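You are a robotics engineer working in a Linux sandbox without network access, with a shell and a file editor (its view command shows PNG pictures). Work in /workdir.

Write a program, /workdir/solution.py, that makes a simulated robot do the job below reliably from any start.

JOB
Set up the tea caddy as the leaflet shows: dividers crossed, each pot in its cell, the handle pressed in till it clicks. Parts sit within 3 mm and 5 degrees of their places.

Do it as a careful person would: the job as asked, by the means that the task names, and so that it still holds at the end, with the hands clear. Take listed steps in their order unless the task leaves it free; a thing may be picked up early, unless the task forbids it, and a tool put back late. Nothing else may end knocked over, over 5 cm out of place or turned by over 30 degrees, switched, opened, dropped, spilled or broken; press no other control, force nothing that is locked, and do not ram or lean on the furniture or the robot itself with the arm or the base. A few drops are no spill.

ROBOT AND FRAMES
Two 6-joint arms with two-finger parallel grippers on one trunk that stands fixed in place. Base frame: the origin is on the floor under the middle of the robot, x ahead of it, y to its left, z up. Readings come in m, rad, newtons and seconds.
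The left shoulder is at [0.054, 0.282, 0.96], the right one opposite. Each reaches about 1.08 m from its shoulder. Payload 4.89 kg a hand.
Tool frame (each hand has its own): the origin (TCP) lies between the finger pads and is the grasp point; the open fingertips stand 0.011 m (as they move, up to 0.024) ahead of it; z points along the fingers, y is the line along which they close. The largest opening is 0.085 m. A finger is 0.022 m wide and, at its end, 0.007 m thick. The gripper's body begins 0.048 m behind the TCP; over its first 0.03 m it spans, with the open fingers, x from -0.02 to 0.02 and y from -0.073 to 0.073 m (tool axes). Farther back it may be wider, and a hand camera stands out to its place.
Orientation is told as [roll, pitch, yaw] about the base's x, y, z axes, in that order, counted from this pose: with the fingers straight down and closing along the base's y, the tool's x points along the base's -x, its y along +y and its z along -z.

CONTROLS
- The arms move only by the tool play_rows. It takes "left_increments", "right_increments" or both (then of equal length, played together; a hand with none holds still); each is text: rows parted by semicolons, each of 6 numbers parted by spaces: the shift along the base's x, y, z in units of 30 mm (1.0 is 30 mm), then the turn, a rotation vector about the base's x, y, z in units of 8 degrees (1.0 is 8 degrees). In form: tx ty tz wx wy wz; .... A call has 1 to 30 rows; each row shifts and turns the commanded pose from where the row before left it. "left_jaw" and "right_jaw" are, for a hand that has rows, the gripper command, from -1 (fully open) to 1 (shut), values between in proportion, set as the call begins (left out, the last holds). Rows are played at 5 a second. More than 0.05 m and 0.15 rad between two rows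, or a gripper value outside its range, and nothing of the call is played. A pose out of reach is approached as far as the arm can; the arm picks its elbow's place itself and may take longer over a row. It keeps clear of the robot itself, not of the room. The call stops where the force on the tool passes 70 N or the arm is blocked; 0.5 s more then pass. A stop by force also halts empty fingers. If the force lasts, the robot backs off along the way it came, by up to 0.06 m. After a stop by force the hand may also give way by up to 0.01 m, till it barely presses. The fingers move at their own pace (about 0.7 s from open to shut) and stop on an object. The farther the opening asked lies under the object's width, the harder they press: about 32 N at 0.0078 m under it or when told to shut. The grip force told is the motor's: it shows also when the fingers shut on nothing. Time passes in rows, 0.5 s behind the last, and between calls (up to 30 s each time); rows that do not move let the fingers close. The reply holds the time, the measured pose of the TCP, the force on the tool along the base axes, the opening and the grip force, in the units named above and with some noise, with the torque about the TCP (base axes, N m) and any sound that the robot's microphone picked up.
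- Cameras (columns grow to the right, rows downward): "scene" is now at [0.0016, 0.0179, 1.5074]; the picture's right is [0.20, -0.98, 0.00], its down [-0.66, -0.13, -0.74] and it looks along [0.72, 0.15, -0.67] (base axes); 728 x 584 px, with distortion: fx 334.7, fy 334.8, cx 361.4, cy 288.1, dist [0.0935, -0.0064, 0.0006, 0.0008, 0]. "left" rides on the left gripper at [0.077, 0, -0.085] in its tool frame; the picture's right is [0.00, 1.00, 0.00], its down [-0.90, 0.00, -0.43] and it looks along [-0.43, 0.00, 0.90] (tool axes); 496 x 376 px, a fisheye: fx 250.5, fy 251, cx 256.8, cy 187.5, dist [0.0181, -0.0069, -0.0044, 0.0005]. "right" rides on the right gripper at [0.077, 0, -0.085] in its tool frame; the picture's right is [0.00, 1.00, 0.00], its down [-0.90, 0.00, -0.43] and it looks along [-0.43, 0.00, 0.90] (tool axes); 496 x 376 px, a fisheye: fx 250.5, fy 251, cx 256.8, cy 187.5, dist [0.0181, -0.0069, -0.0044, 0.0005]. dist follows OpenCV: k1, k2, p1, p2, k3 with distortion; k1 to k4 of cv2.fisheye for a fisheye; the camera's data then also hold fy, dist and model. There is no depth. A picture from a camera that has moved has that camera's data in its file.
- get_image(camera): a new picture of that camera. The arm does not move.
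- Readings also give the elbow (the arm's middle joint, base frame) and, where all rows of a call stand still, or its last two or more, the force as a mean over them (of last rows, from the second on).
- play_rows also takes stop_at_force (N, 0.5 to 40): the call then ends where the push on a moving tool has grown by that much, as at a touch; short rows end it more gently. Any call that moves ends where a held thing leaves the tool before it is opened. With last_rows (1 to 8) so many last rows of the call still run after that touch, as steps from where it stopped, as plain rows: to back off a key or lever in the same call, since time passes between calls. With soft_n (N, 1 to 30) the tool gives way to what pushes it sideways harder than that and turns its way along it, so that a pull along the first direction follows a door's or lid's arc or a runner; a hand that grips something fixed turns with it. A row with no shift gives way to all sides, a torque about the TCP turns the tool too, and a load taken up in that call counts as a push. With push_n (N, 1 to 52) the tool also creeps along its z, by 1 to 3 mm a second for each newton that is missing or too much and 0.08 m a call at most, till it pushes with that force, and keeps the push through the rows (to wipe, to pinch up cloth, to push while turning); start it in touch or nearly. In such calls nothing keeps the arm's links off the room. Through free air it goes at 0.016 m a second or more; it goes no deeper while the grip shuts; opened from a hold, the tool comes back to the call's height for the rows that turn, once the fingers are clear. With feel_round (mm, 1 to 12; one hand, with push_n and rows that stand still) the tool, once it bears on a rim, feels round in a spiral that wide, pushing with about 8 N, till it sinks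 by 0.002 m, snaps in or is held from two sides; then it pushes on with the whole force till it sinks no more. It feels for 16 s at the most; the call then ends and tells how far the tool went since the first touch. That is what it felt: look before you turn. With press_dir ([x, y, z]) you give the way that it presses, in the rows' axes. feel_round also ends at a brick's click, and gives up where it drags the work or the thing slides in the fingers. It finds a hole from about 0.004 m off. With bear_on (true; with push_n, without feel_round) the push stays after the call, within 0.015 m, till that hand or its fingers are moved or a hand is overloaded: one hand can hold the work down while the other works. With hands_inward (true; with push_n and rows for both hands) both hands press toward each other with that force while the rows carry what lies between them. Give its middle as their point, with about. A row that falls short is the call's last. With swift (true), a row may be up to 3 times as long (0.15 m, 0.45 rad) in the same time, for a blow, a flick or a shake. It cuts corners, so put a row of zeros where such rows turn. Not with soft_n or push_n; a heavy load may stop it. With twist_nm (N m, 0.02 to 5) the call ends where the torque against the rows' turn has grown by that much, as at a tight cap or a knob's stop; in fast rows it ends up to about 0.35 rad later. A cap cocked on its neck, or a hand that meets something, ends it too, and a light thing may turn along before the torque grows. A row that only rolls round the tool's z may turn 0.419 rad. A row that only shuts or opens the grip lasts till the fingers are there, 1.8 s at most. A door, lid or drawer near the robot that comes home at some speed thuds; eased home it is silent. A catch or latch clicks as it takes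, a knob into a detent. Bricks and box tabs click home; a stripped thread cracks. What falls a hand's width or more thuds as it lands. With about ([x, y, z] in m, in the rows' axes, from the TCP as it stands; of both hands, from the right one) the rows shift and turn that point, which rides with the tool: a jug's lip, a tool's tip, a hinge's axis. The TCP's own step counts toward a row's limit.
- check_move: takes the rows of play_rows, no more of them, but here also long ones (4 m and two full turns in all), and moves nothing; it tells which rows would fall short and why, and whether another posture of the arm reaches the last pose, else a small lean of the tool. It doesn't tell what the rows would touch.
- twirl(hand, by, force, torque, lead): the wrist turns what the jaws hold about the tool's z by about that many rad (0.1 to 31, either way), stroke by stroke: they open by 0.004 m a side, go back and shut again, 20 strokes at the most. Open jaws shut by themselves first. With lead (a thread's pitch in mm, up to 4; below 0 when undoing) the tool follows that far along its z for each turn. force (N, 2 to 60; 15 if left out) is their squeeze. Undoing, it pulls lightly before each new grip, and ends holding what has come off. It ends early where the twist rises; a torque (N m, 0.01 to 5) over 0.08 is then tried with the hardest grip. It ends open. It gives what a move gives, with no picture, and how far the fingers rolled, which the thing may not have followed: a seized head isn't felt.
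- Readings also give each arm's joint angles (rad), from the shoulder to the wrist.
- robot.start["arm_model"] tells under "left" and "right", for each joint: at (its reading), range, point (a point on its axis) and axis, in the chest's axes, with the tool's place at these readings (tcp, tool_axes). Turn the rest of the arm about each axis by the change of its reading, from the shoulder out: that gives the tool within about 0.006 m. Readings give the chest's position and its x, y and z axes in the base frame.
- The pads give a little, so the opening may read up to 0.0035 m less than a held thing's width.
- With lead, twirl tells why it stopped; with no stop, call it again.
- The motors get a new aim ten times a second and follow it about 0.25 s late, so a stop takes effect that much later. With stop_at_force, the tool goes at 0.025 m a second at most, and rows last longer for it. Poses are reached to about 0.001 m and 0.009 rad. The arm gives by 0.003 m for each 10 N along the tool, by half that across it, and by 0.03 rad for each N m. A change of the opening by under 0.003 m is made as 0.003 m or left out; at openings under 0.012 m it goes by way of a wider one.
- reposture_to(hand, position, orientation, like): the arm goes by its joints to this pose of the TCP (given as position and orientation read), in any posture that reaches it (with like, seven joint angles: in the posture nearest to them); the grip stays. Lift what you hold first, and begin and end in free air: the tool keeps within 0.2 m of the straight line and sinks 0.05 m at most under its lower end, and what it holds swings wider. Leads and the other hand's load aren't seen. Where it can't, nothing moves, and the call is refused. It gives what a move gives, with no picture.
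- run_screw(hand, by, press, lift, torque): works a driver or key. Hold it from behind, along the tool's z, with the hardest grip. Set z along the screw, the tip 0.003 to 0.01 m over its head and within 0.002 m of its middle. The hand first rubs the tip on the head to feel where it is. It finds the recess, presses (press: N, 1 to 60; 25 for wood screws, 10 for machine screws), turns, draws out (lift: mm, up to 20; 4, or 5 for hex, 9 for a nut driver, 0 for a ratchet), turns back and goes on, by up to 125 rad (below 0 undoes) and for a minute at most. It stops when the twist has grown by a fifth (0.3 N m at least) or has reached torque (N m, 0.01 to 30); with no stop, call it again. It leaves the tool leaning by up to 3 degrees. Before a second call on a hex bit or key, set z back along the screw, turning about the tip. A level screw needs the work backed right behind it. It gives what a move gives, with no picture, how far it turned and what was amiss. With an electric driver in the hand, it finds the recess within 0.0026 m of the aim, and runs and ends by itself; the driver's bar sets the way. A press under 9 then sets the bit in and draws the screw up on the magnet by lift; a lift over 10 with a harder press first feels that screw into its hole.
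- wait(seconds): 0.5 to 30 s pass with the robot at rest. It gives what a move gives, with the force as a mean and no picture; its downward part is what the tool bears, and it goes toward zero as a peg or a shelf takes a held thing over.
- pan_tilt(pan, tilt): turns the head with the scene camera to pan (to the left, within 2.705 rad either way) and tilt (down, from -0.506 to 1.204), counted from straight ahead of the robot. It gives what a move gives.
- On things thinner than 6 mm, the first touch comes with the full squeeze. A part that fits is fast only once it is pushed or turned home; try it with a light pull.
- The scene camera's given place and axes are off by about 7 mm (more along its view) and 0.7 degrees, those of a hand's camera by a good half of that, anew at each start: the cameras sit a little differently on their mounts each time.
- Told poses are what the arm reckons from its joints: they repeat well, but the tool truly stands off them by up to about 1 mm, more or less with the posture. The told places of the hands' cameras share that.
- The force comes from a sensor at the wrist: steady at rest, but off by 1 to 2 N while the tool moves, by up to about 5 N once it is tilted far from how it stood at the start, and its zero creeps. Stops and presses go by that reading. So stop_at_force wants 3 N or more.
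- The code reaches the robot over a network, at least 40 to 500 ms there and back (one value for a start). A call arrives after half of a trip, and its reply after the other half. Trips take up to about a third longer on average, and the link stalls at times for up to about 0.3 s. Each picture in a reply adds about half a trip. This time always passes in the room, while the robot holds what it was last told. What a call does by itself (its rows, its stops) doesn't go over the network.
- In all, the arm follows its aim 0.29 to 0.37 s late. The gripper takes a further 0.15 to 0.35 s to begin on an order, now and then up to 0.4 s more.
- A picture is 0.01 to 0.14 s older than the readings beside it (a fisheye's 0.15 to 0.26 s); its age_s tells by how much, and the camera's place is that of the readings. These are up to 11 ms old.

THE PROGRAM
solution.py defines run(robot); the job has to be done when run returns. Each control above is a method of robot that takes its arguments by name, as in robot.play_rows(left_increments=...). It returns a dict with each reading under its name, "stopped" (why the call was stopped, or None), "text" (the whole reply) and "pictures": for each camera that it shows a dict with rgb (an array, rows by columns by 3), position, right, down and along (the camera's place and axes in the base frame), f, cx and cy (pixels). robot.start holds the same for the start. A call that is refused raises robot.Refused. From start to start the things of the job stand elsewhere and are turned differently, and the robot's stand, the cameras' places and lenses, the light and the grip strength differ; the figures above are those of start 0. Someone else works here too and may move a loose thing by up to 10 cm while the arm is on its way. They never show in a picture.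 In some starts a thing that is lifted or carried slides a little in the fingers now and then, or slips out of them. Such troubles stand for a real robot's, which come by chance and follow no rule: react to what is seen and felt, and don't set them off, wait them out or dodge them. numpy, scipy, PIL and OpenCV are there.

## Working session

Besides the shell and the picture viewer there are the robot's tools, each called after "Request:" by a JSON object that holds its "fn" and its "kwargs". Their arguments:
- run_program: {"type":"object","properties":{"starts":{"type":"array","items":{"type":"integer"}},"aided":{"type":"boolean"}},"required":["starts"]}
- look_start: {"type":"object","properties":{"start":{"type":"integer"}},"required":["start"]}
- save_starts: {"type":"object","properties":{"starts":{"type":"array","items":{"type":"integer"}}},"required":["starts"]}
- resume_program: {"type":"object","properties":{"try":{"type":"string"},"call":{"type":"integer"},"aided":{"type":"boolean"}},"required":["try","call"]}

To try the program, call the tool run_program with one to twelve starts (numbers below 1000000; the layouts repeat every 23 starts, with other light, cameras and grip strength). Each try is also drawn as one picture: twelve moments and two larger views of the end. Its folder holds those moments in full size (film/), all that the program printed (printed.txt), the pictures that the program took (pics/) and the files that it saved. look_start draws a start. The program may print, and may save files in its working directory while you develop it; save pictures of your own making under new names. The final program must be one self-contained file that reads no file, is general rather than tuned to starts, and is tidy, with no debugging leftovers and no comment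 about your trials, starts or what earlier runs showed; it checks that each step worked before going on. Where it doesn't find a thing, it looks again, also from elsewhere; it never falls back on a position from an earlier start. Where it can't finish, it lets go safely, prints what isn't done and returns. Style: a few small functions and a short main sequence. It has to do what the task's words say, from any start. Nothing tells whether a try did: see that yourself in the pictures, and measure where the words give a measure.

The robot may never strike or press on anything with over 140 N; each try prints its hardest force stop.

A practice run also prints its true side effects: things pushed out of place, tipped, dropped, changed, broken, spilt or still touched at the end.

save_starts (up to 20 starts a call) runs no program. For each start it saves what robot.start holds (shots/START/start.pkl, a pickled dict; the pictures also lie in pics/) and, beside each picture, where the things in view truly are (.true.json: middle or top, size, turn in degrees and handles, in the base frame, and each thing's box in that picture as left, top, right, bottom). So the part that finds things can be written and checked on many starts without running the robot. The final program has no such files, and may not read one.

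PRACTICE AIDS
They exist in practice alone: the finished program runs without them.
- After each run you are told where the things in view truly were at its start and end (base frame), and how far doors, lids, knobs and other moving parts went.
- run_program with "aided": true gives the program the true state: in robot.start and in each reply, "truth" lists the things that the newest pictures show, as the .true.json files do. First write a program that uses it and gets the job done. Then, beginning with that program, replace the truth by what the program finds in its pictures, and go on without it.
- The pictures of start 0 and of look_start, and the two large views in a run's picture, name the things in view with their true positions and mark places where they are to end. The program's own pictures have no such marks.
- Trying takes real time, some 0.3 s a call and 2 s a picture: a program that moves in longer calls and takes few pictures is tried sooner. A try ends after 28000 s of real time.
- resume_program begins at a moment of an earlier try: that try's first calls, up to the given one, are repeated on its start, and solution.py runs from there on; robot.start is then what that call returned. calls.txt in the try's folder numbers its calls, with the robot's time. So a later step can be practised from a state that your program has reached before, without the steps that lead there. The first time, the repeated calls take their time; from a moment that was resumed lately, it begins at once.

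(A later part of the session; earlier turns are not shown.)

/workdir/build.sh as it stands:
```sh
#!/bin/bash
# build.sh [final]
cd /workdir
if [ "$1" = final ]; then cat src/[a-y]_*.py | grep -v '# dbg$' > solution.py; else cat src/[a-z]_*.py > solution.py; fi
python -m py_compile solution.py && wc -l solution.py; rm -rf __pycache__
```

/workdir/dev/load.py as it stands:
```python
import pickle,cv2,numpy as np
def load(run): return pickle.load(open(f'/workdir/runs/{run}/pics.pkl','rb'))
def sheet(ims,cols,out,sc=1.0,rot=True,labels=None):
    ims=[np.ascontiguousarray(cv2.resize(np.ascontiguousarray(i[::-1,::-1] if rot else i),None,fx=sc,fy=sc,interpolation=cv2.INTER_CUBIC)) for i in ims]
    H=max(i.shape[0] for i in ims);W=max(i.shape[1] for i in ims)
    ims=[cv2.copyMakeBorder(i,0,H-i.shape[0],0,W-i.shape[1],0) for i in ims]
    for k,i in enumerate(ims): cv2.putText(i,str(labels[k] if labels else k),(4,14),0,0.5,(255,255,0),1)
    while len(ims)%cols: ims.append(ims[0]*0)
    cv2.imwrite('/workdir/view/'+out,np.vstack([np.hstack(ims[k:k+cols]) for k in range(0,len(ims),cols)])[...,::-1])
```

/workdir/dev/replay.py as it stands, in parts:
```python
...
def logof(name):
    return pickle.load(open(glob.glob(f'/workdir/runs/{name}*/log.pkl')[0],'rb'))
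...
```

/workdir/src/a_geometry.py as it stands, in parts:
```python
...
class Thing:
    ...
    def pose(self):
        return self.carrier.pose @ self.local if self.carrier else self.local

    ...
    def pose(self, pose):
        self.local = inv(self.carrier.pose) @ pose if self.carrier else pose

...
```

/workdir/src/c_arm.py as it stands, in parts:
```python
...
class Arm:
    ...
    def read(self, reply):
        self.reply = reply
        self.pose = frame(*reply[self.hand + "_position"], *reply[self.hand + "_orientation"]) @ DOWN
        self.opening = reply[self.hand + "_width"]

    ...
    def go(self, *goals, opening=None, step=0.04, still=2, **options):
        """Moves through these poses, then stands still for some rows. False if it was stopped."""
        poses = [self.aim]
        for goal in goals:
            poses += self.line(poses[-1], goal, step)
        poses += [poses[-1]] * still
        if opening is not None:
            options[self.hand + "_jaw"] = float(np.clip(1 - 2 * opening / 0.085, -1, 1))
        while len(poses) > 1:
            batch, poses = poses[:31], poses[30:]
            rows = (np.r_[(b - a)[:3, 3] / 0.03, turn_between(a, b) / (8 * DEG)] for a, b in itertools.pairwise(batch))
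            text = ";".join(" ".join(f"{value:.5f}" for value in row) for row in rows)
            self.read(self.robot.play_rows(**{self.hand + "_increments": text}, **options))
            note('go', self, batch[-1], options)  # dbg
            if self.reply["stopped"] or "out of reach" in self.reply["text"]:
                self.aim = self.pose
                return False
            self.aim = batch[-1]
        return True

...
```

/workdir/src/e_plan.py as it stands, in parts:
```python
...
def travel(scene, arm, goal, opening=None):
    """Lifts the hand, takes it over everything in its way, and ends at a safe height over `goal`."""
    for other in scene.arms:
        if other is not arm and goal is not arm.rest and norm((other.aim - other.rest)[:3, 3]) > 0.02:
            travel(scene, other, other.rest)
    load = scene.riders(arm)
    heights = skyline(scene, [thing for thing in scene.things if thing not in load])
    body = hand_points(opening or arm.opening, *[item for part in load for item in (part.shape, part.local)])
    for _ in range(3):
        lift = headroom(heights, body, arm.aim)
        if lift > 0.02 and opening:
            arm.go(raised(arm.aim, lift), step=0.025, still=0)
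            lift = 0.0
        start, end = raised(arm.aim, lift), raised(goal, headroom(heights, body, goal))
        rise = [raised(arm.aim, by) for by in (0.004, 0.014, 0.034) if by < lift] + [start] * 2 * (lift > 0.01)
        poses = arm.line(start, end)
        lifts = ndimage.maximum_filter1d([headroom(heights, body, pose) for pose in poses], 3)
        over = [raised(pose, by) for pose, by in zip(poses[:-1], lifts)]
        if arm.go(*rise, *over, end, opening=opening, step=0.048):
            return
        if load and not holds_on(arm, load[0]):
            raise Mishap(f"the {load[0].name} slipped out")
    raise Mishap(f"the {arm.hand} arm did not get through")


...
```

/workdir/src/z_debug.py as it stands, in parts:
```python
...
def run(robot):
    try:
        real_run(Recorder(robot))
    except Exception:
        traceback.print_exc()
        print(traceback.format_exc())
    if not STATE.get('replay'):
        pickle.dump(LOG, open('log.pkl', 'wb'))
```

```bash
cd /workdir; grep ' go ' runs/007*/printed.txt | cut -c1-200; cat runs/005*/printed.txt | cut -c1-120 | head -60; cd dev; python - <<'E'
from replay import *
L=logof('007')
for i in (5,7,9,11): print(i+1,L['calls'][i][1])
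print(L['calls'][12][2]['text'][:1500])
E
```

```text
[1 14.8s cpu12]   go r (316.9 -692.5 1138.7 | 0.00 0.00 -67.54) err [0.2 0.3 0.3] [ 4. -4.  3.] F [1.1, 0.5, -0.2] T [-0.1, 0.17, 0.02] w 85.3 0.0   
[2 18.4s cpu12]   go l (813.2 161.5 867.1 | 0.00 0.00 -86.28) err [-0.1  0.1 -0. ] [ 2. -4.  2.] F [0.1, 0.2, -0.6] T [-0.03, 0.01, 0.0] w 85.3 0.0 {'left_jaw': -1.0}  
[4 23.0s cpu13]   go l (752.6 99.7 855.4 | -4.50 -8.94 4.08) err [0.4 0.4 0.4] [ 2. -3.  1.] F [-0.3, 0.4, 0.7] T [-0.03, -0.01, 0.0] w 85.3 0.2 {'left_jaw': -1.0}  
[6 27.5s cpu13]   go l (822.7 39.3 864.8 | 0.00 0.00 93.62) err [0.  0.4 0.7] [-0.  2. -1.] F [0.2, 0.1, 0.4] T [-0.02, 0.03, 0.01] w 85.3 0.0 {'left_jaw': -1.0}  
[8 31.6s cpu14]   go l (810.1 123.3 864.6 | -21.26 -13.48 35.71) err [-0.5  1.   0.9] [ 4. -4. -2.] F [-0.3, -0.5, -0.1] T [0.09, -0.04, 0.03] w 85.3 0.0 {'left_jaw': -1.0}  
[10 37.8s cpu17]   go l (789.6 265.8 849.9 | 0.04 0.13 -0.64) err [-1.   0.1  1.4] [-1.  4.  2.] F [-0.2, -0.1, -0.5] T [0.02, -0.04, 0.0] w 18.3 0.0 {'left_jaw': 0.5764705882352941}  
[12 40.0s cpu18]   go l (790.3 265.2 832.0 | 0.00 0.00 -0.84) err [-1.3  0.9  1.5] [-0. -2.  1.] F [-0.6, -0.1, -0.1] T [0.01, -0.08, 0.01] w 18.3 0.1   
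[13 43.1s cpu18]   go l (790.3 265.2 789.9 | 0.00 0.00 -0.84) err [-0.9  0.8  1.7] [-0. -2.  1.] F [0.4, 0.3, -0.1] T [-0.04, 0.05, 0.02] w 18.3 0.0 {'stop_at_force': 5}  
[14 45.2s cpu18]   go l (790.3 265.2 789.9 | 0.00 0.00 -0.84) err [-0.9  0.8  1.7] [-0. -2.  1.] F [0.1, 0.1, -0.1] T [-0.01, 0.01, 0.01] w 4.9 34.5 {'left_jaw': 1.0}  
t3.1 left [0.821 0.096 0.95 ] err mm [-0.3  0.1 -0.2] mrad [-1.  0. -1.] F [-0.1, 0.0, 0.8] w 0.0853 0.0 None []
t4.4 left [0.821 0.096 0.95 ] err mm [-0.3  0.2 -0.1] mrad [-1.  0. -1.] F [0.1, 0.0, 0.9] w 0.0853 0.1 None []
t5.7 left [0.821 0.096 0.95 ] err mm [-0.3  0.2 -0.1] mrad [-1.  0. -1.] F [0.1, 0.2, 0.8] w 0.0853 0.1 None []
t7.0 left [0.821 0.096 0.95 ] err mm [-0.3  0.2 -0.1] mrad [-1.  0. -1.] F [0.1, 0.3, 0.7] w 0.0853 0.0 None []
t8.9 left [0.821 0.096 0.86 ] err mm [-0.2  0.2  0.3] mrad [-1.  0. -1.] F [0.2, -0.7, 0.5] w 0.0853 0.0 None []
t11.5 left [0.821 0.096 0.86 ] err mm [-0.2  0.2  0.5] mrad [0.  0.  1.6] F [0.2, 0.3, 0.3] w 0.0853 0.0 None []
t14.2 left [0.821 0.096 0.86 ] err mm [-0.2  0.2 -0.1] mrad [ 0.   2.  -1.8] F [0.2, -0.7, 0.2] w 0.0853 0.1 None []
t17.0 left [0.821 0.096 0.86 ] err mm [-0.2  0.3  0. ] mrad [-1.4  1.4  1.8] F [0.3, 0.0, 0.2] w 0.0853 0.2 None []
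t19.6 left [0.821 0.096 0.9  ] err mm [-0.3  0.1 -0.2] mrad [-2.  -0.   2.2] F [-0.4, -0.1, -0.7] w 0.0853 0.1 None []
t23.4 left [0.821 0.096 0.9  ] err mm [-0.1  0.3  0.1] mrad [-2. -0.  2.] F [-0.6, 0.5, -0.4] w 0.0853 0.0 None []
t26.1 left [0.821 0.096 0.9  ] err mm [0.  0.3 0.3] mrad [-1.4  1.4  0.4] F [-0.4, -0.3, -0.5] w 0.0853 0.2 None []
t28.8 left [0.821 0.096 0.9  ] err mm [ 0.1  0.3 -0.2] mrad [-2.   2.  -2.2] F [0.2, 0.3, -0.1] w 0.0853 0.0 None []
t31.4 left [0.821 0.096 0.9  ] err mm [0.1 0.3 0. ] mrad [-0.   2.8  0.2] F [0.4, -0.6, -0.4] w 0.0853 0.1 None []
t34.9 left [0.821 0.096 0.9  ] err mm [0.5 0.3 0.4] mrad [-1.7 -1.  -1.8] F [0.9, 0.1, -0.1] w 0.0853 0.0 None []
t37.8 left [0.821 0.096 0.88 ] err mm [ 0.  -0.1  0.4] mrad [1.9 2.1 2.7] F [0.2, -0.2, -0.5] w 0.0853 0.0 None []
t40.0 left [0.851 0.096 0.88 ] err mm [-5.2  0.7 -0.2] mrad [   2.  -103.1    1.4] F [0.1, 1.0, 0.8] w 0.0853 0.0 None [
t42.1 left [0.821 0.196 0.84 ] err mm [-5.2  0.7  0.3] mrad [ 1.00e-01 -1.05e+02  2.00e+00] F [0.2, -0.2, -0.3] w 0.0853
t44.0 left [0.821 0.096 0.87 ] err mm [-5.3  0.5 -0.3] mrad [ 1.00e-01 -1.05e+02  2.00e+00] F [0.0, 0.6, 0.1] w 0.0853 0
t47.7 left [0.821 0.036 0.84 ] err mm [-5.   0.5 -0.3] mrad [-105.    -4.3    6. ] F [0.4, 0.1, -0.2] w 0.0853 0.0 None 
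t51.5 left [0.821 0.096 0.9  ] err mm [-5.1  0.3 -0.2] mrad [   2.1 -103.     2.1] F [-0.1, 0.3, -0.1] w 0.0853 0.1 None
small steps
t52.4 left [0.8215 0.096  0.9   ] err mm [-5.6  0.3 -0.2] mrad [   2.1 -103.     2.1] F [-0.3, 0.0, -0.1] w 0.0853 0.1 N
t53.4 left [0.822 0.096 0.9  ] err mm [-6.1  0.3 -0.2] mrad [   2.1 -103.     2.1] F [-0.4, -0.1, -0.1] w 0.0853 0.0 Non
t54.3 left [0.822  0.0965 0.9   ] err mm [-5.   1.1 -0.1] mrad [   2.1 -103.     2.1] F [-0.2, -0.1, 0.1] w 0.0853 0.2 N
t55.2 left [0.822 0.097 0.9  ] err mm [-5.   0.5 -0.1] mrad [   2.1 -103.     2.1] F [0.0, -0.3, 0.1] w 0.0853 0.0 None 
t56.1 left [0.822  0.097  0.9005] err mm [-5.   0.5 -0.5] mrad [   2.1 -103.     2.1] F [-0.1, -0.3, 0.2] w 0.0853 0.0 N
t57.0 left [0.8215 0.097  0.9005] err mm [-5.4 -0.1 -0.5] mrad [   2.1 -103.     2.1] F [0.2, -0.3, 0.2] w 0.0853 0.0 No
t57.9 left [0.8215 0.096  0.9005] err mm [-5.3  0.2 -0.5] mrad [   2.1 -103.     2.1] F [0.5, -0.2, 0.3] w 0.0853 0.0 No
t58.8 left [0.8215 0.096  0.9005] err mm [-5.3  0.2 -0.5] mrad [   2.3 -103.    -1.4] F [0.3, -0.4, 0.1] w 0.0853 0.1 No
t59.8 left [0.8215 0.096  0.9005] err mm [-5.3  0.1 -0.4] mrad [   2.9 -103.     4.1] F [0.4, -0.3, 0.4] w 0.0853 0.0 No
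t60.7 left [0.8215 0.096  0.9005] err mm [-5.3  0.2 -0.5] mrad [   3.1 -103.     0.6] F [0.6, -0.4, 0.4] w 0.0853 0.2 No
t61.6 left [0.8215 0.096  0.9005] err mm [-5.3  0.2 -0.4] mrad [   2.8 -103.     5.9] F [0.4, -0.2, 0.3] w 0.0853 0.0 No
t62.5 left [0.8215 0.096  0.9005] err mm [-5.2  0.2 -0.4] mrad [ 2.00e+00 -1.03e+02  1.00e-01] F [0.3, 0.0, -0.2] w 0.08
t64.8 left [0.8215 0.096  0.9005] err mm [-5.2  0.2 -0.4] mrad [ 2.00e+00 -1.03e+02  1.00e-01] F [0.6, -0.2, -0.2] w 0.0
t67.3 left [0.8215 0.096  0.9005] err mm [-5.2  0.2 -0.4] mrad [ 2.00e+00 -1.03e+02  1.00e-01] F [0.5, 0.1, -0.1] w 0.04
t70.0 left [0.8215 0.096  0.9005] err mm [-5.2  0.2 -0.4] mrad [ 2.00e+00 -1.03e+02  1.00e-01] F [0.5, -0.1, -0.2] w 0.0
t72.4 left [0.8215 0.096  0.9005] err mm [-5.2  0.2 -0.4] mrad [ 2.00e+00 -1.03e+02  1.00e-01] F [0.3, -0.2, -0.1] w 0.0
t74.9 left [0.8215 0.096  0.9005] err mm [-5.2  0.2 -0.4] mrad [ 2.00e+00 -1.03e+02  1.00e-01] F [0.5, 0.1, -0.2] w 0.0 
t77.7 left [0.8215 0.096  0.9005] err mm [-5.2  0.2 -0.4] mrad [ 2.00e+00 -1.03e+02  1.00e-01] F [0.5, 0.2, -0.4] w 0.08
t80.2 left [0.791 0.324 0.93 ] err mm [-5.9  0.6 -0.1] mrad [ 1.00e-01 -1.03e+02  2.00e+00] F [-0.2, -0.2, -0.1] w 0.085
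t81.8 left [0.791 0.265 0.9  ] err mm [-5.6  0.7  0.1] mrad [   2.1 -103.     2.1] F [0.1, -0.1, 0.2] w 0.0853 0.1 None 
t83.6 left [0.791 0.375 0.91 ] err mm [-5.6  0.8 -0.7] mrad [   2.1 -103.     2.1] F [0.5, -0.4, 0.2] w 0.0853 0.0 None 
t86.3 left [0.791 0.354 0.91 ] err mm [-5.2  0.5 -0.6] mrad [ 71.5 -74.2   1.5] F [-0.1, 0.3, -0.4] w 0.0853 0.1 None []
t88.9 left [0.791 0.324 0.91 ] err mm [-5.6  1.  -0.5] mrad [103.   -4.1  -2. ] F [0.6, 0.7, -0.1] w 0.0853 0.1 None []
t91.2 left [0.791 0.294 0.9  ] err mm [-5.1  0.1  0.1] mrad [104.4  -3.7   6.5] F [0.7, 1.4, -0.5] w 0.0853 0.0 None []
t95.1 left [0.791 0.324 0.93 ] err mm [-5.6  0.7 -0.2] mrad [   0. -103.    0.] F [-0.3, -0.8, -0.2] w 0.0853 0.1 None [
t97.7 left [0.791 0.354 0.92 ] err mm [-5.3  0.3 -0.6] mrad [-70.7 -75.    1.6] F [-0.1, -0.6, 0.3] w 0.0853 0.0 None []
t100.4 left [0.791 0.354 0.92 ] err mm [-5.4  0.6 -0.6] mrad [-103.    -2.1    1.9] F [-0.2, -0.3, 0.5] w 0.0853 0.0 Non
t101.9 left [0.791 0.374 0.91 ] err mm [ -5.6 -14.8   5.7] mrad [200.6  -2.1  -2.4] F [-1.0, -1.1, 0.5] w 0.0853 0.2 sto
t105.7 left [0.671 0.354 0.93 ] err mm [ -5.6 -12.7   5.6] mrad [  1.8 200.6   0.8] F [0.3, 0.0, -0.4] w 0.0853 0.1 None
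t107.4 left [0.651 0.374 0.87 ] err mm [ -5.2 -12.6   5.4] mrad [  1.8 200.6   0.8] F [0.1, -0.6, -0.2] w 0.0853 0.1 Non
t109.6 left [0.651 0.374 1.   ] err mm [ -5.4 -12.7   5.4] mrad [ -2.  199.    0.2] F [-0.3, 0.2, -0.2] w 0.0853 0.0 Non
t112.9 left [0.6  0.12 1.  ] err mm [ -5.5 -12.5   5.5] mrad [ -2.8 199.   -1.7] F [0.1, 0.7, -0.2] w 0.0099 0.0 None [(
t116.0 right [ 0.6  -0.25  1.  ] err mm [-0.4  0.3 -0.3] mrad [ 2. -2.  0.] F [0.0, 0.3, 0.3] w 0.0853 0.1 None [('stops
t120.1 right [ 0.6  -0.12  1.05] err mm [-0.2  0.  -0.8] mrad [ 3.8 -1.5 -2.4] F [1.8, 0.6, 4.4] w 0.0853 0.1 None [('st
t124.0 left [0.6  0.12 1.  ] err mm [ -5.2 -12.7   5.2] mrad [202.   -4.3  -3.6] F [0.1, 0.7, -0.5] w 0.0099 0.1 None [(
6 {'left_increments': '0.16677 -0.14375 0.02240 -0.08936 0.13433 0.79126;0.16677 -0.14375 0.02240 -0.08026 0.13050 0.79287;0.16677 -0.14375 0.02240 -0.07114 0.12667 0.79437;0.16677 -0.14375 0.02240 -0.06200 0.12283 0.79573;0.16677 -0.14375 0.02240 -0.05285 0.11898 0.79698;0.16677 -0.14375 0.02240 -0.04368 0.11512 0.79810;0.16677 -0.14375 0.02240 -0.03450 0.11126 0.79909;0.16677 -0.14375 0.02240 -0.02532 0.10740 0.79997;0.16677 -0.14375 0.02240 -0.01612 0.10353 0.80071;0.16677 -0.14375 0.02240 -0.00691 0.09966 0.80134;0.16677 -0.14375 0.02240 0.00230 0.09579 0.80184;0.16677 -0.14375 0.02240 0.01152 0.09191 0.80221;0.16677 -0.14375 0.02240 0.02074 0.08804 0.80246;0.16677 -0.14375 0.02240 0.02996 0.08416 0.80258;0.00000 0.00000 0.00000 0.00000 0.00000 0.00000;0.00000 0.00000 0.00000 0.00000 0.00000 0.00000', 'left_jaw': -1.0}
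8 {'left_increments': '-0.03504 0.23321 -0.00057 -0.09269 -0.24345 -0.62958;-0.03504 0.23321 -0.00057 -0.07168 -0.25253 -0.62875;-0.03504 0.23321 -0.00057 -0.05072 -0.26158 -0.62709;-0.03504 0.23321 -0.00057 -0.02983 -0.27060 -0.62460;-0.03504 0.23321 -0.00057 -0.00903 -0.27959 -0.62128;-0.03504 0.23321 -0.00057 0.01164 -0.28852 -0.61714;-0.03504 0.23321 -0.00057 0.03216 -0.29738 -0.61218;-0.03504 0.23321 -0.00057 0.05250 -0.30617 -0.60642;-0.03504 0.23321 -0.00057 0.07263 -0.31486 -0.59985;-0.03504 0.23321 -0.00057 0.09254 -0.32346 -0.59249;-0.03504 0.23321 -0.00057 0.11218 -0.33194 -0.58435;-0.03504 0.23321 -0.00057 0.13154 -0.34031 -0.57544;0.00000 0.00000 0.00000 0.00000 0.00000 0.00000;0.00000 0.00000 0.00000 0.00000 0.00000 0.00000', 'left_jaw': -1.0}
10 {'left_increments': '-0.08504 0.59397 -0.06148 0.34837 0.27722 -0.48486;-0.08504 0.59397 -0.06148 0.32368 0.28787 -0.49565;-0.08504 0.59397 -0.06148 0.29848 0.29874 -0.50495;-0.08504 0.59397 -0.06148 0.27285 0.30979 -0.51273;-0.08504 0.59397 -0.06148 0.24686 0.32100 -0.51897;-0.08504 0.59397 -0.06148 0.22060 0.33232 -0.52364;-0.08504 0.59397 -0.06148 0.19415 0.34373 -0.52674;-0.08504 0.59397 -0.06148 0.16757 0.35520 -0.52826;0.00000 0.00000 0.00000 0.00000 0.00000 0.00000;0.00000 0.00000 0.00000 0.00000 0.00000 0.00000', 'left_jaw': 0.5764705882352941}
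12 {'left_increments': '0.02067 -0.02132 -0.39381 -0.00572 -0.01666 -0.23930;0.00000 0.00000 -0.20000 0.00000 0.00000 0.21486;0.00000 0.00000 0.00000 0.00000 0.00000 0.00000;0.00000 0.00000 0.00000 0.00000 0.00000 0.00000'}
time_s: 43.1
left_position: [0.7894, 0.266, 0.7916]
left_orientation: [0.0, -0.002, -0.014]
left_ft_force: [0.4, 0.3, -0.1]
left_wrist_torque: [-0.04, 0.05, 0.02]
left_width: 0.0183
left_grasp_force: 0.0
left_joint angles: [0.026, 0.812, 0.0, 1.354, 2.168, 1.571, 0.014]
left_elbow: [0.3678, 0.4048, 1.2529]
right_position: [0.3171, -0.6921, 1.139]
right_orientation: [0.005, 0.002, -1.176]
right_ft_force: [0.6, 0.8, 0.5]
right_wrist_torque: [-0.14, 0.07, 0.01]
right_width: 0.0853
right_grasp_force: 0.1
right_joint angles: [-1.183, -0.34, 0.0, 1.859, 1.517, 1.566, -0.007]
right_elbow: [0.0131, -0.2858, 1.361]
left joints allow a turn about the tool's z of: [2.967, -2.967]
chest position: [0.0001, 0.0002, 0.9599]
chest axes: [[1.0, 0.0, 0.0], [0.0, 1.0, 0.0], [0.0, 0.0, 1.0]]
head pan, tilt: [0.066, 0.703]
```

```bash
cd /workdir; python - <<'E'
s=open('src/e_plan.py').read()
s=s.replace("+ [start] * 2 * (lift > 0.01)","+ [start] * (2 if lift > 0.01 else 0)")
open('src/e_plan.py','w').write(s)
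s=open('src/c_arm.py').read()
s=s.replace('''            self.aim = batch[-1]
        return True''','''            self.aim = batch[-1].copy()
        if still > 1:
            self.aim[:3, 3] = self.pose[:3, 3]
        return True''')
open('src/c_arm.py','w').write(s)
s=open('src/z_debug.py').read()
s=s.replace("        traceback.print_exc()\n","")
open('src/z_debug.py','w').write(s)
E
./build.sh
```

```text
1127 solution.py
```

Request:
{"fn": "run_program", "kwargs": {"starts": [3], "aided": true}}

```text
start 3: the program ran to its end; ended at 315 s after 156 calls; force stops 0; side effects: none; picture: runs/008_start3/film.png
truly, at the start (base frame, m): tea caddy middle [0.821, 0.096, 0.766], turned -87.0 degrees; short divider middle [0.791, 0.3, 0.769], turned -1.0 degrees; short divider middle [0.79, 0.265, 0.769], turned -1.0 degrees; long divider middle [0.791, 0.335, 0.769], turned -1.0 degrees; tea pot middle [0.701, 0.058, 0.777], turned -10.0 degrees; sugar pot middle [0.692, -0.028, 0.777], turned -78.0 degrees; cardamom pot middle [0.868, -0.105, 0.777], turned -112.0 degrees; ginger pot middle [0.779, -0.095, 0.777], turned 91.0 degrees; coffee pot middle [0.969, 0.043, 0.777], turned 173.0 degrees; milk powder pot middle [0.953, -0.114, 0.777], turned -76.0 degrees; caddy handle middle [0.792, 0.375, 0.804], turned -1.0 degrees; divider rack middle [0.791, 0.324, 0.75], turned -91.0 degrees
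truly, at the end (base frame, m): tea caddy middle [0.821, 0.096, 0.766], turned -87.0 degrees; short divider middle [0.822, 0.066, 0.771], turned 3.0 degrees; short divider middle [0.819, 0.125, 0.771], turned 3.0 degrees; long divider middle [0.82, 0.095, 0.771], turned -87.0 degrees; tea pot middle [0.846, 0.156, 0.787], turned -27.0 degrees; sugar pot middle [0.851, 0.096, 0.787], turned -89.0 degrees; cardamom pot middle [0.855, 0.038, 0.787], turned -96.0 degrees; ginger pot middle [0.789, 0.152, 0.787], turned 74.0 degrees; coffee pot middle [0.791, 0.094, 0.787], turned 161.0 degrees; milk powder pot middle [0.794, 0.034, 0.787], turned -66.0 degrees; caddy handle middle [0.821, 0.096, 0.814], turned -87.0 degrees
truly, parts that move: green mailer left inner wall turns from 90 (shut) to 0 (open) degrees: -0 at the start, -0 to -0 on the way, -0 at the end
tool got {'stopped in row 10 (left hand)': "the force on the tool changed by as much as was asked; the commanded pose now lies on the row's line, as far along as the tool got"}
[148 296.3s cpu31] lowered to 2.5 mm over its seat
[149 298.2s cpu31]   go l (820.9 95.8 853.4 | -0.08 0.00 -86.55) err [ 0.3 -0.1 17.5] [ 0. -1. -0.] F [-0.3, -0.4, 0.9] T [0.04, -0.15, -0.01] w 17.7 36.6 {'stop_at_force': 15} stopped in row 7 (left hand): the force on the tool changed by as much as was asked; the commanded pose now lies on the row's line, as far along as the tool got {'stopped in row 7 (left hand)': "the force on the tool changed by as much as was asked; the commanded pose now lies on the row's line, as far along as the tool got"}
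[149 298.2s cpu31] lowered to 2.5 mm over its seat
[150 300.5s cpu31]   go l (820.9 95.8 853.4 | -0.08 0.00 -86.55) err [-0.1 -0.3 16.2] [ 2. -1. -2.] F [-1.6, -0.3, 0.0] T [0.06, -0.18, -0.01] w 17.7 37.0 {'stop_at_force': 25} stopped in row 8 (left hand): the force on the tool changed by as much as was asked; the commanded pose now lies on the row's line, as far along as the tool got {'heard': 'snap', 'stopped in row 8 (left hand)': "the force on the tool changed by as much as was asked; the commanded pose now lies on the row's line, as far along as the tool got"}
[150 300.5s cpu31] lowered to 1.2 mm over its seat
[151 303.2s cpu31]   go l (820.9 95.8 853.4 | -0.08 0.00 -86.55) err [-0.3 -0.4 15. ] [ 0. -5. -3.] F [-6.2, 1.2, 26.8] T [0.13, 0.12, -0.02] w 17.7 36.7 {'stop_at_force': 38}  
[151 303.2s cpu31] lowered to 0.0 mm over its seat
[152 305.9s cpu31]   go l (820.9 95.8 853.4 | -0.08 0.00 -86.55) err [-0.4 -0.3 15.1] [ 0. -5. -3.] F [-0.3, -0.7, 0.2] T [0.08, -0.04, 0.0] w 32.5 0.0 {'left_jaw': 0.24705882352941178}  
[153 308.3s cpu31]   go l (820.5 95.5 903.8 | -0.08 0.00 -86.55) err [  0.1  -0.1 -15. ] [-0.  4.  5.] F [0.1, -0.4, -0.8] T [0.06, 0.01, -0.01] w 32.5 0.1   
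[154 308.3s cpu31] view 44 left
[154 308.3s cpu31]   match caddy r0.02 0.68 (820.8 95.5 741.0 | 0.15 -0.11 -86.43) d [ 0.4 -0.1  0.2]
[154 308.3s cpu31]   refine handle 0.73 (821.0 93.3 757.6 | 0.19 -0.93 -86.39) local (2.2 0.2 16.6 | 0.05 -0.82 0.04)
[155 313.5s cpu31]   go l (431.2 370.5 1046.0 | 0.00 0.00 13.25) err [ 0.1 -0.6  0.6] [-5.  1. -1.] F [-0.1, -0.6, -0.7] T [0.09, -0.02, -0.02] w 32.5 0.1   
[156 314.8s cpu31]   go r (316.9 -692.5 1138.7 | 0.00 0.00 -67.54) err [-0.3  0.6  0.4] [-2. -1.  5.] F [0.3, 0.8, 0.0] T [-0.13, 0.03, -0.01] w 85.3 0.0
```

```bash
cd /workdir; tail -n +32 runs/008*/printed.txt | cut -c1-230 | head -130
```

```text
[9 28.1s cpu12] PLAN first short divider left cost 0.27 grip (0.0 0.0 42.2 | 0.00 0.00 0.00) to caddy (-29.5 0.0 10.0 | 0.00 0.00 90.00)
[10 33.3s cpu12]   go l (789.9 266.5 850.7 | -0.01 0.10 -0.60) err [ 0.3 -1.1  0.4] [ 0. -2. -4.] F [0.0, -0.3, -0.1] T [0.04, 0.0, 0.0] w 18.3 0.0 {'left_jaw': 0.5764705882352941}  
[11 33.3s cpu12] view 7 left
[11 33.3s cpu13]   match caddy r0.02 0.69 (822.1 95.0 740.4 | 0.06 -0.13 -86.35) d [ 1.  -0.5 -0.1]
[11 33.3s cpu13]   match rack r0.02 0.76 (791.0 324.1 740.4 | -0.13 0.14 -0.68) d [ 0.6 -1.4  0.4]
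[11 33.3s cpu13]   refine first short divider 0.78 (790.6 265.2 748.3 | 0.16 0.14 -0.64) local (0.3 -58.8 7.8 | 0.29 0.00 0.04)
[12 35.5s cpu13]   go l (790.6 265.2 832.7 | 0.00 0.00 -0.64) err [-0.1  0.5 -0.3] [ 0.  0. -5.] F [0.2, 0.3, 0.9] T [-0.04, 0.03, 0.01] w 18.3 0.0   
[13 38.6s cpu13]   go l (790.6 265.2 790.5 | 0.00 0.00 -0.64) err [-0.4  0.5  0.2] [ 0.  0. -5.] F [-0.4, -0.4, 0.9] T [0.05, -0.05, 0.0] w 18.3 0.1 {'stop_at_force': 5}  
[14 41.0s cpu13]   go l (790.6 265.2 790.5 | 0.00 0.00 -0.64) err [-0.4  0.5  0.1] [ 0.  0. -5.] F [-0.5, -0.4, 0.9] T [0.04, -0.07, 0.01] w 4.9 34.7 {'left_jaw': 1.0}  
[14 41.0s cpu13] gripped first short divider w 4.9
[15 43.9s cpu13]   go l (819.8 124.4 868.7 | 0.00 0.00 3.65) err [-0.2 -0.3  0.3] [-2. -0. -6.] F [-0.5, 0.4, -0.6] T [-0.05, -0.08, -0.01] w 4.9 34.9   
[16 43.9s cpu13] view 8 left
[16 43.9s cpu14]   match caddy r0.02 0.82 (821.3 95.5 740.5 | 0.06 -0.21 -86.43) d [-0.7  0.5  0.1]
[16 43.9s cpu14]   refine first short divider 0.88 (820.3 124.4 827.1 | -0.03 0.23 3.62) local (-0.9 -0.2 41.9 | -0.08 -0.23 -0.30)
[17 46.0s cpu14]   go l (818.6 124.6 850.4 | -0.08 -0.23 3.27) err [0.1 0.4 0.1] [-1. -1. -3.] F [-0.3, 0.2, 0.3] T [-0.01, -0.04, 0.0] w 4.9 34.6   
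[18 46.0s cpu14] view 9 left
[18 46.0s cpu14]   match caddy r0.02 0.79 (821.1 95.2 740.5 | 0.07 -0.16 -86.41) d [-0.2 -0.2  0. ]
[18 46.0s cpu14]   refine first short divider 0.87 (819.1 125.0 809.4 | 0.01 0.00 3.40) local (-0.4 -0.0 41.1 | -0.13 -0.29 -0.31)
[19 48.0s cpu14]   go l (818.8 124.6 838.6 | -0.13 -0.29 3.28) err [-0.1  0.3 -0.6] [ 0.  0. -4.] F [0.7, 0.6, 0.0] T [-0.08, 0.1, 0.01] w 4.9 34.5   
[20 51.4s cpu14]   go l (818.8 124.6 787.6 | -0.13 -0.29 3.28) err [0.3 0.3 5. ] [ 0.  2. -4.] F [-0.3, -0.2, 0.9] T [0.02, -0.03, -0.01] w 4.9 34.3 {'stop_at_force': 5} stopped in row 14 (left hand): the force on the tool changed
[20 51.4s cpu14] lowered to 1.0 mm over its seat
[21 53.4s cpu14]   go l (819.1 124.9 792.6 | -0.11 -0.17 3.04) err [0.  0.  0.1] [0. 0. 0.] F [-0.7, 0.2, 0.8] T [-0.03, -0.09, -0.01] w 14.8 0.0 {'left_jaw': 0.6470588235294118}  
[22 55.7s cpu14]   go l (819.1 124.9 850.7 | -0.11 -0.17 3.04) err [ 0.1 -0.2 -0.1] [-0. -0. -0.] F [0.0, -0.2, 0.2] T [0.03, 0.01, 0.0] w 14.8 0.0   
[23 55.7s cpu14] view 10 left
[23 55.7s cpu14]   match caddy r0.02 0.81 (821.1 95.2 740.4 | -0.01 -0.17 -86.42) d [-0.1  0.  -0.2]
[23 55.7s cpu14]   refine first short divider 0.80 (819.6 124.3 750.8 | -0.34 -0.56 3.36) local (-29.0 0.3 10.5 | -0.17 -0.57 89.78)
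[23 55.7s cpu15] PLAN second short divider left cost 0.54 grip (0.0 -3.8 42.0 | 6.00 0.00 0.00) to caddy (29.5 0.0 10.0 | 0.00 0.00 90.00)
[24 58.5s cpu15]   go l (790.8 296.4 852.1 | 5.87 0.14 -0.68) err [0.2 0.3 0.3] [ 3. -4.  3.] F [-0.3, 0.3, 0.2] T [-0.03, -0.04, -0.01] w 18.0 0.0 {'left_jaw': 0.5764705882352941}  
[25 58.5s cpu15] view 11 left
[25 58.5s cpu15]   match rack r0.02 0.69 (791.0 323.7 740.5 | -0.40 0.09 -0.68) d [ 0.  -0.4  0.1]
[25 58.5s cpu15]   refine second short divider 0.70 (790.8 299.8 748.6 | -0.19 0.09 -0.59) local (0.0 -24.0 8.0 | 0.22 -0.00 0.09)
[26 60.5s cpu15]   go l (790.7 296.0 833.0 | 6.00 0.00 -0.59) err [-0.1 -0.3 -0.3] [ 1. -2. -4.] F [0.2, 0.1, 0.3] T [-0.02, 0.04, 0.01] w 18.0 0.0   
[27 63.6s cpu15]   go l (790.7 296.0 790.7 | 6.00 0.00 -0.59) err [-0.3 -0.2  0.5] [ 1. -2. -4.] F [0.8, 0.4, 0.4] T [-0.05, 0.12, 0.02] w 18.0 0.1 {'stop_at_force': 5}  
[28 65.9s cpu15]   go l (790.7 296.0 790.7 | 6.00 0.00 -0.59) err [-0.3 -0.2  0.6] [ 1. -2. -4.] F [0.7, 0.7, 0.7] T [-0.05, 0.1, 0.0] w 4.9 34.8 {'left_jaw': 1.0}  
[28 65.9s cpu15] gripped second short divider w 4.9
[29 69.2s cpu15]   go l (822.6 65.8 869.3 | 0.00 0.00 3.58) err [ 0.3 -0.3 -0.3] [2. 3. 0.] F [-0.2, 0.1, -0.2] T [-0.03, -0.03, 0.01] w 4.9 34.0   
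[30 69.2s cpu15] view 12 left
[30 69.2s cpu15]   match caddy r0.02 0.82 (820.9 95.6 740.7 | 0.02 0.06 -86.35) d [-0.2  0.3  0.3]
[30 69.2s cpu15]   refine second short divider 0.90 (823.4 66.0 826.5 | 0.23 -0.05 3.84) local (-0.5 -0.3 42.5 | -0.11 0.22 -0.23)
[31 71.4s cpu15]   go l (822.3 65.8 851.2 | -0.11 0.22 3.42) err [0.  0.5 0.1] [ 6. -1. -4.] F [0.6, 0.3, -0.8] T [-0.05, 0.07, 0.01] w 4.9 34.4   
[32 71.4s cpu15] view 13 left
[32 71.4s cpu16]   match caddy r0.02 0.82 (820.9 95.2 740.6 | 0.03 0.02 -86.37) d [ 0.  -0.3 -0.1]
[32 71.4s cpu16]   refine second short divider 0.89 (822.5 66.4 808.9 | 0.29 -0.09 3.46) local (-0.1 0.1 42.4 | -0.06 0.26 -0.25)
[33 73.6s cpu16]   go l (822.6 65.9 839.9 | -0.06 0.26 3.38) err [-0.3  0.3 -0.3] [ 5. -1.  1.] F [-0.1, 0.0, 0.3] T [0.0, -0.02, 0.01] w 4.9 34.9   
[34 77.1s cpu16]   go l (822.6 65.9 788.9 | -0.06 0.26 3.38) err [0.2 0.1 4.5] [ 5. -2.  1.] F [0.4, -0.2, 0.7] T [0.02, 0.01, 0.01] w 4.9 35.1 {'stop_at_force': 5} stopped in row 14 (left hand): the force on the tool changed by a
[34 77.1s cpu16] lowered to 0.5 mm over its seat
[35 79.0s cpu16]   go l (822.8 66.0 793.4 | 0.23 0.11 3.44) err [0. 0. 0.] [0. 0. 0.] F [0.6, -0.1, -0.2] T [0.01, 0.09, 0.01] w 14.8 0.0 {'left_jaw': 0.6470588235294118}  
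[36 81.3s cpu16]   go l (822.8 66.0 850.8 | 0.23 0.11 3.44) err [-0.1  0.1 -0.4] [-0.  1. -0.] F [-0.1, 0.4, -0.5] T [-0.05, -0.01, 0.0] w 14.8 0.1   
[37 81.3s cpu16] view 14 left
[37 81.3s cpu17]   match caddy r0.02 0.82 (820.9 95.3 740.6 | 0.03 0.08 -86.33) d [ 0.  0. -0.]
[37 81.3s cpu17]   refine second short divider 0.80 (823.3 66.3 751.3 | 0.57 -0.36 3.76) local (29.0 0.5 10.8 | 0.48 -0.32 90.09)
[37 81.3s cpu17] PLAN handle left cost 0.02 grip (0.0 0.0 112.2 | 0.00 0.00 0.00) to rack (0.0 -61.0 8.0 | 0.00 0.00 0.00)
[38 84.8s cpu17]   go l (791.8 375.6 895.0 | -0.40 0.09 -0.68) err [0.2 0.3 0.4] [-5. -1. -4.] F [0.0, 0.0, 0.0] T [0.01, -0.01, -0.01] w 36.0 0.1 {'left_jaw': 0.15294117647058825}  
[39 84.8s cpu17] view 15 left
[39 84.8s cpu17]   match caddy r0.02 0.74 (822.6 93.9 740.1 | 0.05 -0.09 -86.32) d [ 1.7 -1.4 -0.5]
[39 84.8s cpu17]   match rack r0.02 0.75 (791.4 322.9 739.8 | -0.22 0.02 -0.62) d [ 0.4 -0.8 -0.7]
[39 84.8s cpu17]   refine handle 0.82 (792.0 373.7 747.5 | -0.36 0.00 -0.62) local (0.0 50.8 8.0 | -0.14 -0.02 -0.00)
[40 87.3s cpu17]   go l (792.0 373.7 901.8 | 0.00 0.00 -0.62) err [-0.3 -0.7  0.3] [-5.  0. -1.] F [-0.6, 0.3, 0.2] T [-0.04, -0.08, 0.02] w 36.0 0.0   
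[41 90.4s cpu17]   go l (792.0 373.7 859.7 | 0.00 0.00 -0.62) err [-0.4  1.4 -0.9] [-5.  0. -1.] F [0.2, -0.5, 0.7] T [0.07, 0.04, 0.0] w 36.0 0.2 {'stop_at_force': 5}  
[42 92.5s cpu17]   go l (792.0 373.7 859.7 | 0.00 0.00 -0.62) err [-0.5  0.6 -0.8] [-5.  0. -1.] F [-0.1, -0.2, 0.4] T [0.09, -0.01, 0.0] w 18.0 37.1 {'left_jaw': 1.0}  
[42 92.5s cpu17] gripped handle w 18.0
[43 95.2s cpu17]   go l (790.3 261.9 937.8 | 0.00 0.00 -0.62) err [-0.1  0.2 -0.1] [-5.  0. -1.] F [-0.4, -0.1, 0.0] T [0.02, -0.04, 0.0] w 17.7 37.3   
[44 95.2s cpu17] view 16 left
[44 95.2s cpu18]   match rack r0.02 0.62 (790.9 323.0 739.6 | -0.84 -0.00 -0.27) d [-0.5  0.1 -0.2]
[44 95.2s cpu18]   refine handle 0.82 (790.3 261.6 826.3 | -0.26 0.04 -0.58) local (-0.2 -0.0 111.4 | -0.03 -0.04 -0.11)
[45 97.7s cpu18]   go l (790.4 261.9 864.0 | -0.03 -0.04 -0.38) err [ 0.3  0.4 -0.3] [-5. -1. -2.] F [0.3, -0.2, -0.1] T [0.02, 0.04, 0.01] w 17.7 36.7   
[46 99.0s cpu18]   go l (790.4 261.9 855.0 | -0.03 -0.04 -0.38) err [ 0.7 -0.2  4. ] [-5. -1. -2.] F [-0.5, 0.7, 1.3] T [-0.09, -0.02, -0.02] w 17.7 36.4 {'stop_at_force': 5} stopped in row 4 (left hand): the force on the tool cha
[46 99.0s cpu18] lowered to -0.0 mm over its seat
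[47 101.0s cpu18]   go l (791.1 261.7 859.0 | -0.29 -0.11 -0.52) err [0. 0. 0.] [0. 0. 0.] F [-0.4, 0.8, 0.8] T [-0.13, -0.05, 0.01] w 32.5 0.1 {'left_jaw': 0.24705882352941178}  
[48 103.3s cpu18]   go l (791.1 261.7 894.7 | -0.29 -0.11 -0.52) err [-0.3  0.1 -0.4] [-0. -0.  0.] F [0.0, -0.4, -0.3] T [0.05, 0.02, -0.01] w 32.5 0.0   
[49 103.3s cpu18] view 17 left
[49 103.3s cpu18]   match rack r0.02 0.67 (790.8 323.0 740.4 | -0.05 0.29 -0.36) d [-0.   0.   0.8]
[49 103.3s cpu18]   refine handle 0.87 (791.7 262.5 747.6 | 0.22 -0.39 -0.37) local (1.2 -60.5 7.2 | 0.27 -0.68 -0.01)
[49 103.3s cpu18] PLAN long divider left cost 0.77 grip (0.0 3.8 42.0 | -6.00 0.00 0.00) to caddy (0.0 0.0 10.0 | 0.00 0.00 0.00)
[50 105.8s cpu18]   go l (791.2 337.9 852.2 | -6.05 0.29 -0.36) err [-0.1  0.1  0.1] [-2.  2.  2.] F [-0.4, -0.8, -0.3] T [0.1, -0.05, 0.02] w 18.3 0.0 {'left_jaw': 0.5764705882352941}  
[51 105.8s cpu18] view 18 left
[51 105.8s cpu19]   match rack r0.02 0.74 (792.2 324.0 741.6 | -0.08 0.29 -0.48) d [1.3 0.9 1.2]
[51 105.8s cpu19]   refine long divider 0.81 (791.0 335.0 749.5 | -0.23 0.31 -0.58) local (-1.2 11.0 7.9 | -0.15 0.02 -0.10)
[52 107.9s cpu19]   go l (791.1 338.8 834.2 | -6.00 0.00 -0.58) err [ 0.6  0.3 -0.1] [-3.  3. -2.] F [0.3, -0.3, 0.8] T [0.04, 0.05, 0.0] w 18.3 0.1   
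[53 111.0s cpu19]   go l (791.1 338.8 791.5 | -6.00 0.00 -0.58) err [-0.7  0.2 -0.4] [-3.  3. -2.] F [-0.3, -0.1, 0.3] T [0.01, -0.05, 0.02] w 18.3 0.0 {'stop_at_force': 5}  
[54 113.2s cpu19]   go l (791.1 338.8 791.5 | -6.00 0.00 -0.58) err [-0.7  0.2 -0.5] [-3.  3. -2.] F [-0.3, -0.4, 0.2] T [0.06, -0.07, 0.02] w 4.9 34.0 {'left_jaw': 1.0}  
[54 113.2s cpu19] gripped long divider w 4.9
[55 118.3s cpu19]   go l (822.6 94.6 868.2 | 0.00 0.00 -86.32) err [0.5 0.1 0.3] [-2. -5.  6.] F [-0.4, -0.1, -0.6] T [0.01, -0.04, 0.01] w 4.9 34.5   
[56 118.3s cpu19] view 19 left
[56 118.3s cpu19]   match caddy r0.02 0.83 (820.3 95.7 741.0 | 0.02 -0.09 -86.40) d [-2.4  1.9  0.9]
[56 118.3s cpu19]   refine long divider 0.81 (823.1 94.0 826.8 | 0.51 0.15 -85.73) local (-0.8 0.5 41.7 | -0.22 -0.27 -0.27)
[57 120.5s cpu19]   go l (820.7 96.6 850.6 | -0.22 -0.27 -86.67) err [-0.7  0.  -0.2] [ 3.  1. -0.] F [-0.2, -0.4, 0.1] T [0.06, -0.02, -0.01] w 4.9 33.7   
[58 120.5s cpu19] view 20 left
[58 120.5s cpu20]   match caddy r0.02 0.72 (820.7 95.7 741.0 | 0.03 -0.16 -86.45) d [ 0.4 -0.1  0. ]
[58 120.5s cpu20]   refine long divider 0.83 (820.0 96.0 808.7 | -0.00 0.37 -86.46) local (-0.8 0.0 41.7 | -0.28 -0.49 -0.22)
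[59 122.6s cpu20]   go l (820.7 96.5 839.7 | -0.28 -0.49 -86.68) err [ 0.7 -0.4  0.6] [-3. -0. -3.] F [0.0, -0.3, 0.1] T [0.04, 0.01, 0.01] w 4.9 33.5   
[60 126.1s cpu20]   go l (820.7 96.5 788.7 | -0.28 -0.49 -86.68) err [-0.2 -1.   4.5] [ 9. -2. -1.] F [-0.4, 0.3, 1.2] T [-0.01, -0.06, 0.02] w 4.9 33.9 {'stop_at_force': 5} stopped in row 14 (left hand): the force on the tool cha
[60 126.1s cpu20] lowered to 0.5 mm over its seat
[61 128.0s cpu20]   go l (820.5 95.5 793.2 | -0.11 0.00 -86.75) err [0.  0.  0.1] [0. 0. 0.] F [-0.3, 0.3, 0.5] T [-0.05, -0.04, 0.01] w 14.8 0.1 {'left_jaw': 0.6470588235294118}  
[62 130.3s cpu20]   go l (820.5 95.5 850.7 | -0.11 0.00 -86.75) err [-0.3  0.5 -0.1] [-0.  0.  0.] F [-0.5, 0.0, -0.7] T [0.0, -0.07, -0.02] w 14.8 0.1   
[63 130.3s cpu20] view 21 left
[63 130.3s cpu20]   match caddy r0.02 0.69 (820.4 95.7 740.9 | -0.00 -0.09 -86.46) d [-0.3  0.1 -0.1]
[63 130.3s cpu20]   refine long divider 0.75 (820.1 94.6 750.6 | 0.40 -0.69 -86.49) local (1.1 -0.5 9.7 | 0.40 -0.60 -0.03)
[63 130.3s cpu21] PLAN cardamom pot left cost 0.87 grip (-6.8 3.9 83.2 | 0.00 -20.00 -30.00) to caddy (59.0 29.5 10.0 | 0.00 0.00 105.00)
[64 134.4s cpu21]   go l (863.2 -101.5 848.0 | -0.09 -20.03 -30.15) err [ 0.1 -0.6 -0.5] [3. 2. 2.] F [0.0, -0.1, -0.1] T [0.02, 0.0, 0.01] w 58.3 0.1 {'left_jaw': -0.3647058823529412}  
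[65 134.4s cpu21] view 22 left
[65 134.4s cpu21]   match ginger pot r0.02 0.78 (778.6 -94.6 741.2 | 0.01 0.02 -8.91) d [-0.5 -1.4 -0.2]
[65 134.4s cpu21]   match cardamom pot r0.02 0.54 (867.9 -104.6 740.4 | -0.02 -0.07 2.25) d [-2.   0.9  0.1]
[66 136.4s cpu21]   go l (861.0 -101.0 854.8 | 0.00 -20.00 -27.75) err [-0.3  0.1  0.1] [2. 4. 2.] F [0.3, -0.2, -0.1] T [0.04, 0.05, 0.01] w 58.3 0.0   
[67 138.9s cpu21]   go l (861.0 -101.0 823.6 | 0.00 -20.00 -27.75) err [0.2 0.1 0.2] [1. 3. 2.] F [-0.2, -0.8, 0.1] T [0.14, 0.0, 0.03] w 58.3 0.1 {'stop_at_force': 5}  
[68 141.2s cpu21]   go l (861.0 -101.0 823.6 | 0.00 -20.00 -27.75) err [0.2 0.2 0.3] [3. 2. 3.] F [-0.2, -0.7, 0.0] T [0.13, -0.01, 0.04] w 37.7 36.2 {'left_jaw': 1.0}  
[68 141.2s cpu21] gripped cardamom pot w 37.7
[69 144.4s cpu21]   go l (846.0 40.2 908.0 | 0.00 -20.00 -11.46) err [-0.4  0.4 -0.1] [0. 2. 3.] F [0.2, -0.5, -1.1] T [0.09, 0.02, 0.01] w 37.7 36.4   
[70 144.4s cpu21] view 23 left
[70 144.4s cpu21]   match caddy r0.02 0.84 (819.9 95.0 740.5 | -0.09 -0.02 -86.35) d [-0.5 -0.8 -0.4]
[70 144.4s cpu21]   refine cardamom pot 0.56 (853.9 39.0 824.6 | -0.57 -1.07 18.70) local (-5.8 3.4 83.5 | -0.05 -18.67 -29.97)
[71 146.6s cpu21]   go l (846.5 39.3 881.0 | -0.05 -18.67 -11.32) err [ 0.3 -0.8 -0.3] [ 4. -2.  2.] F [-0.2, -0.5, -0.9] T [0.08, -0.02, 0.02] w 37.7 36.6   
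[72 150.1s cpu21]   go l (846.5 39.3 830.0 | -0.05 -18.67 -11.32) err [0.8 0.4 4.3] [ 3. -7.  2.] F [-0.6, -0.5, 0.6] T [0.09, -0.07, 0.03] w 37.7 36.6 {'stop_at_force': 5} stopped in row 14 (left hand): the force on the tool chan
[72 150.1s cpu21] lowered to 0.3 mm over its seat
[73 152.0s cpu22]   go l (847.3 39.7 834.3 | 0.23 -19.02 -11.29) err [ 0.   0.  -0.1] [0. 0. 0.] F [-0.2, -0.5, 0.2] T [0.08, -0.01, 0.02] w 46.4 0.1 {'left_jaw': -0.08235294117647052}  
[74 154.1s cpu22]   go l (847.3 39.7 860.9 | 0.23 -19.02 -11.29) err [-0.1  0.  -0. ] [-0. -0. -0.] F [0.0, -0.9, -0.8] T [0.12, -0.03, 0.03] w 46.4 0.1   
[75 154.1s cpu22] view 24 left
[75 154.1s cpu22]   match caddy r0.02 0.76 (820.2 95.3 740.6 | -0.07 0.03 -86.35) d [0.3 0.3 0.1]
[75 154.1s cpu22]   refine cardamom pot 0.65 (853.7 37.9 751.5 | -0.84 -0.41 18.77) local (59.4 29.7 10.9 | -0.89 -0.46 105.12)
[75 154.1s cpu22] PLAN sugar pot left cost 0.04 grip (0.0 0.0 80.8 | 0.00 0.00 -30.00) to caddy (0.0 29.5 10.0 | 0.00 0.00 75.00)
[76 157.0s cpu22]   go l (692.9 -28.5 847.2 | -0.22 -0.09 -27.71) err [-0.4  0.1  0.3] [ 2.  3. -0.] F [0.2, -0.4, -0.2] T [0.07, 0.04, -0.01] w 58.3 0.1 {'left_jaw': -0.3647058823529412}  
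[77 157.0s cpu22] view 25 left
[77 157.0s cpu22]   match sugar pot r0.02 0.72 (692.1 -27.9 740.4 | -0.05 -0.22 -0.46) d [-0.8  0.9  0.3]
[78 158.9s cpu22]   go l (692.1 -27.9 854.9 | 0.00 0.00 -30.46) err [ 0.4  0.1 -0.1] [-2.  4. -4.] F [-0.8, -0.2, 0.1] T [0.03, -0.11, 0.0] w 58.3 0.1   
[79 161.6s cpu22]   go l (692.1 -27.9 821.2 | 0.00 0.00 -30.46) err [0.5 0.5 0.4] [-2.  4. -4.] F [-0.9, -0.6, -0.2] T [0.08, -0.11, 0.01] w 58.3 0.1 {'stop_at_force': 5}  
[80 163.9s cpu22]   go l (692.1 -27.9 821.2 | 0.00 0.00 -30.46) err [0.4 0.4 0.6] [-2.  4. -2.] F [-0.4, -0.7, 0.0] T [0.1, -0.06, 0.0] w 38.0 36.9 {'left_jaw': 1.0}  
[80 163.9s cpu22] gripped sugar pot w 38.0
[81 167.5s cpu22]   go l (849.7 97.1 918.7 | 0.00 0.00 -41.35) err [-0.   0.4 -0.6] [-2.  2.  3.] F [-0.9, -0.6, -0.7] T [0.08, -0.14, 0.0] w 38.0 36.2   
[82 167.5s cpu22] view 26 left
[82 167.5s cpu23]   match caddy r0.02 0.73 (820.4 95.2 740.9 | -0.02 -0.09 -86.42) d [ 0.2 -0.1  0.3]
```

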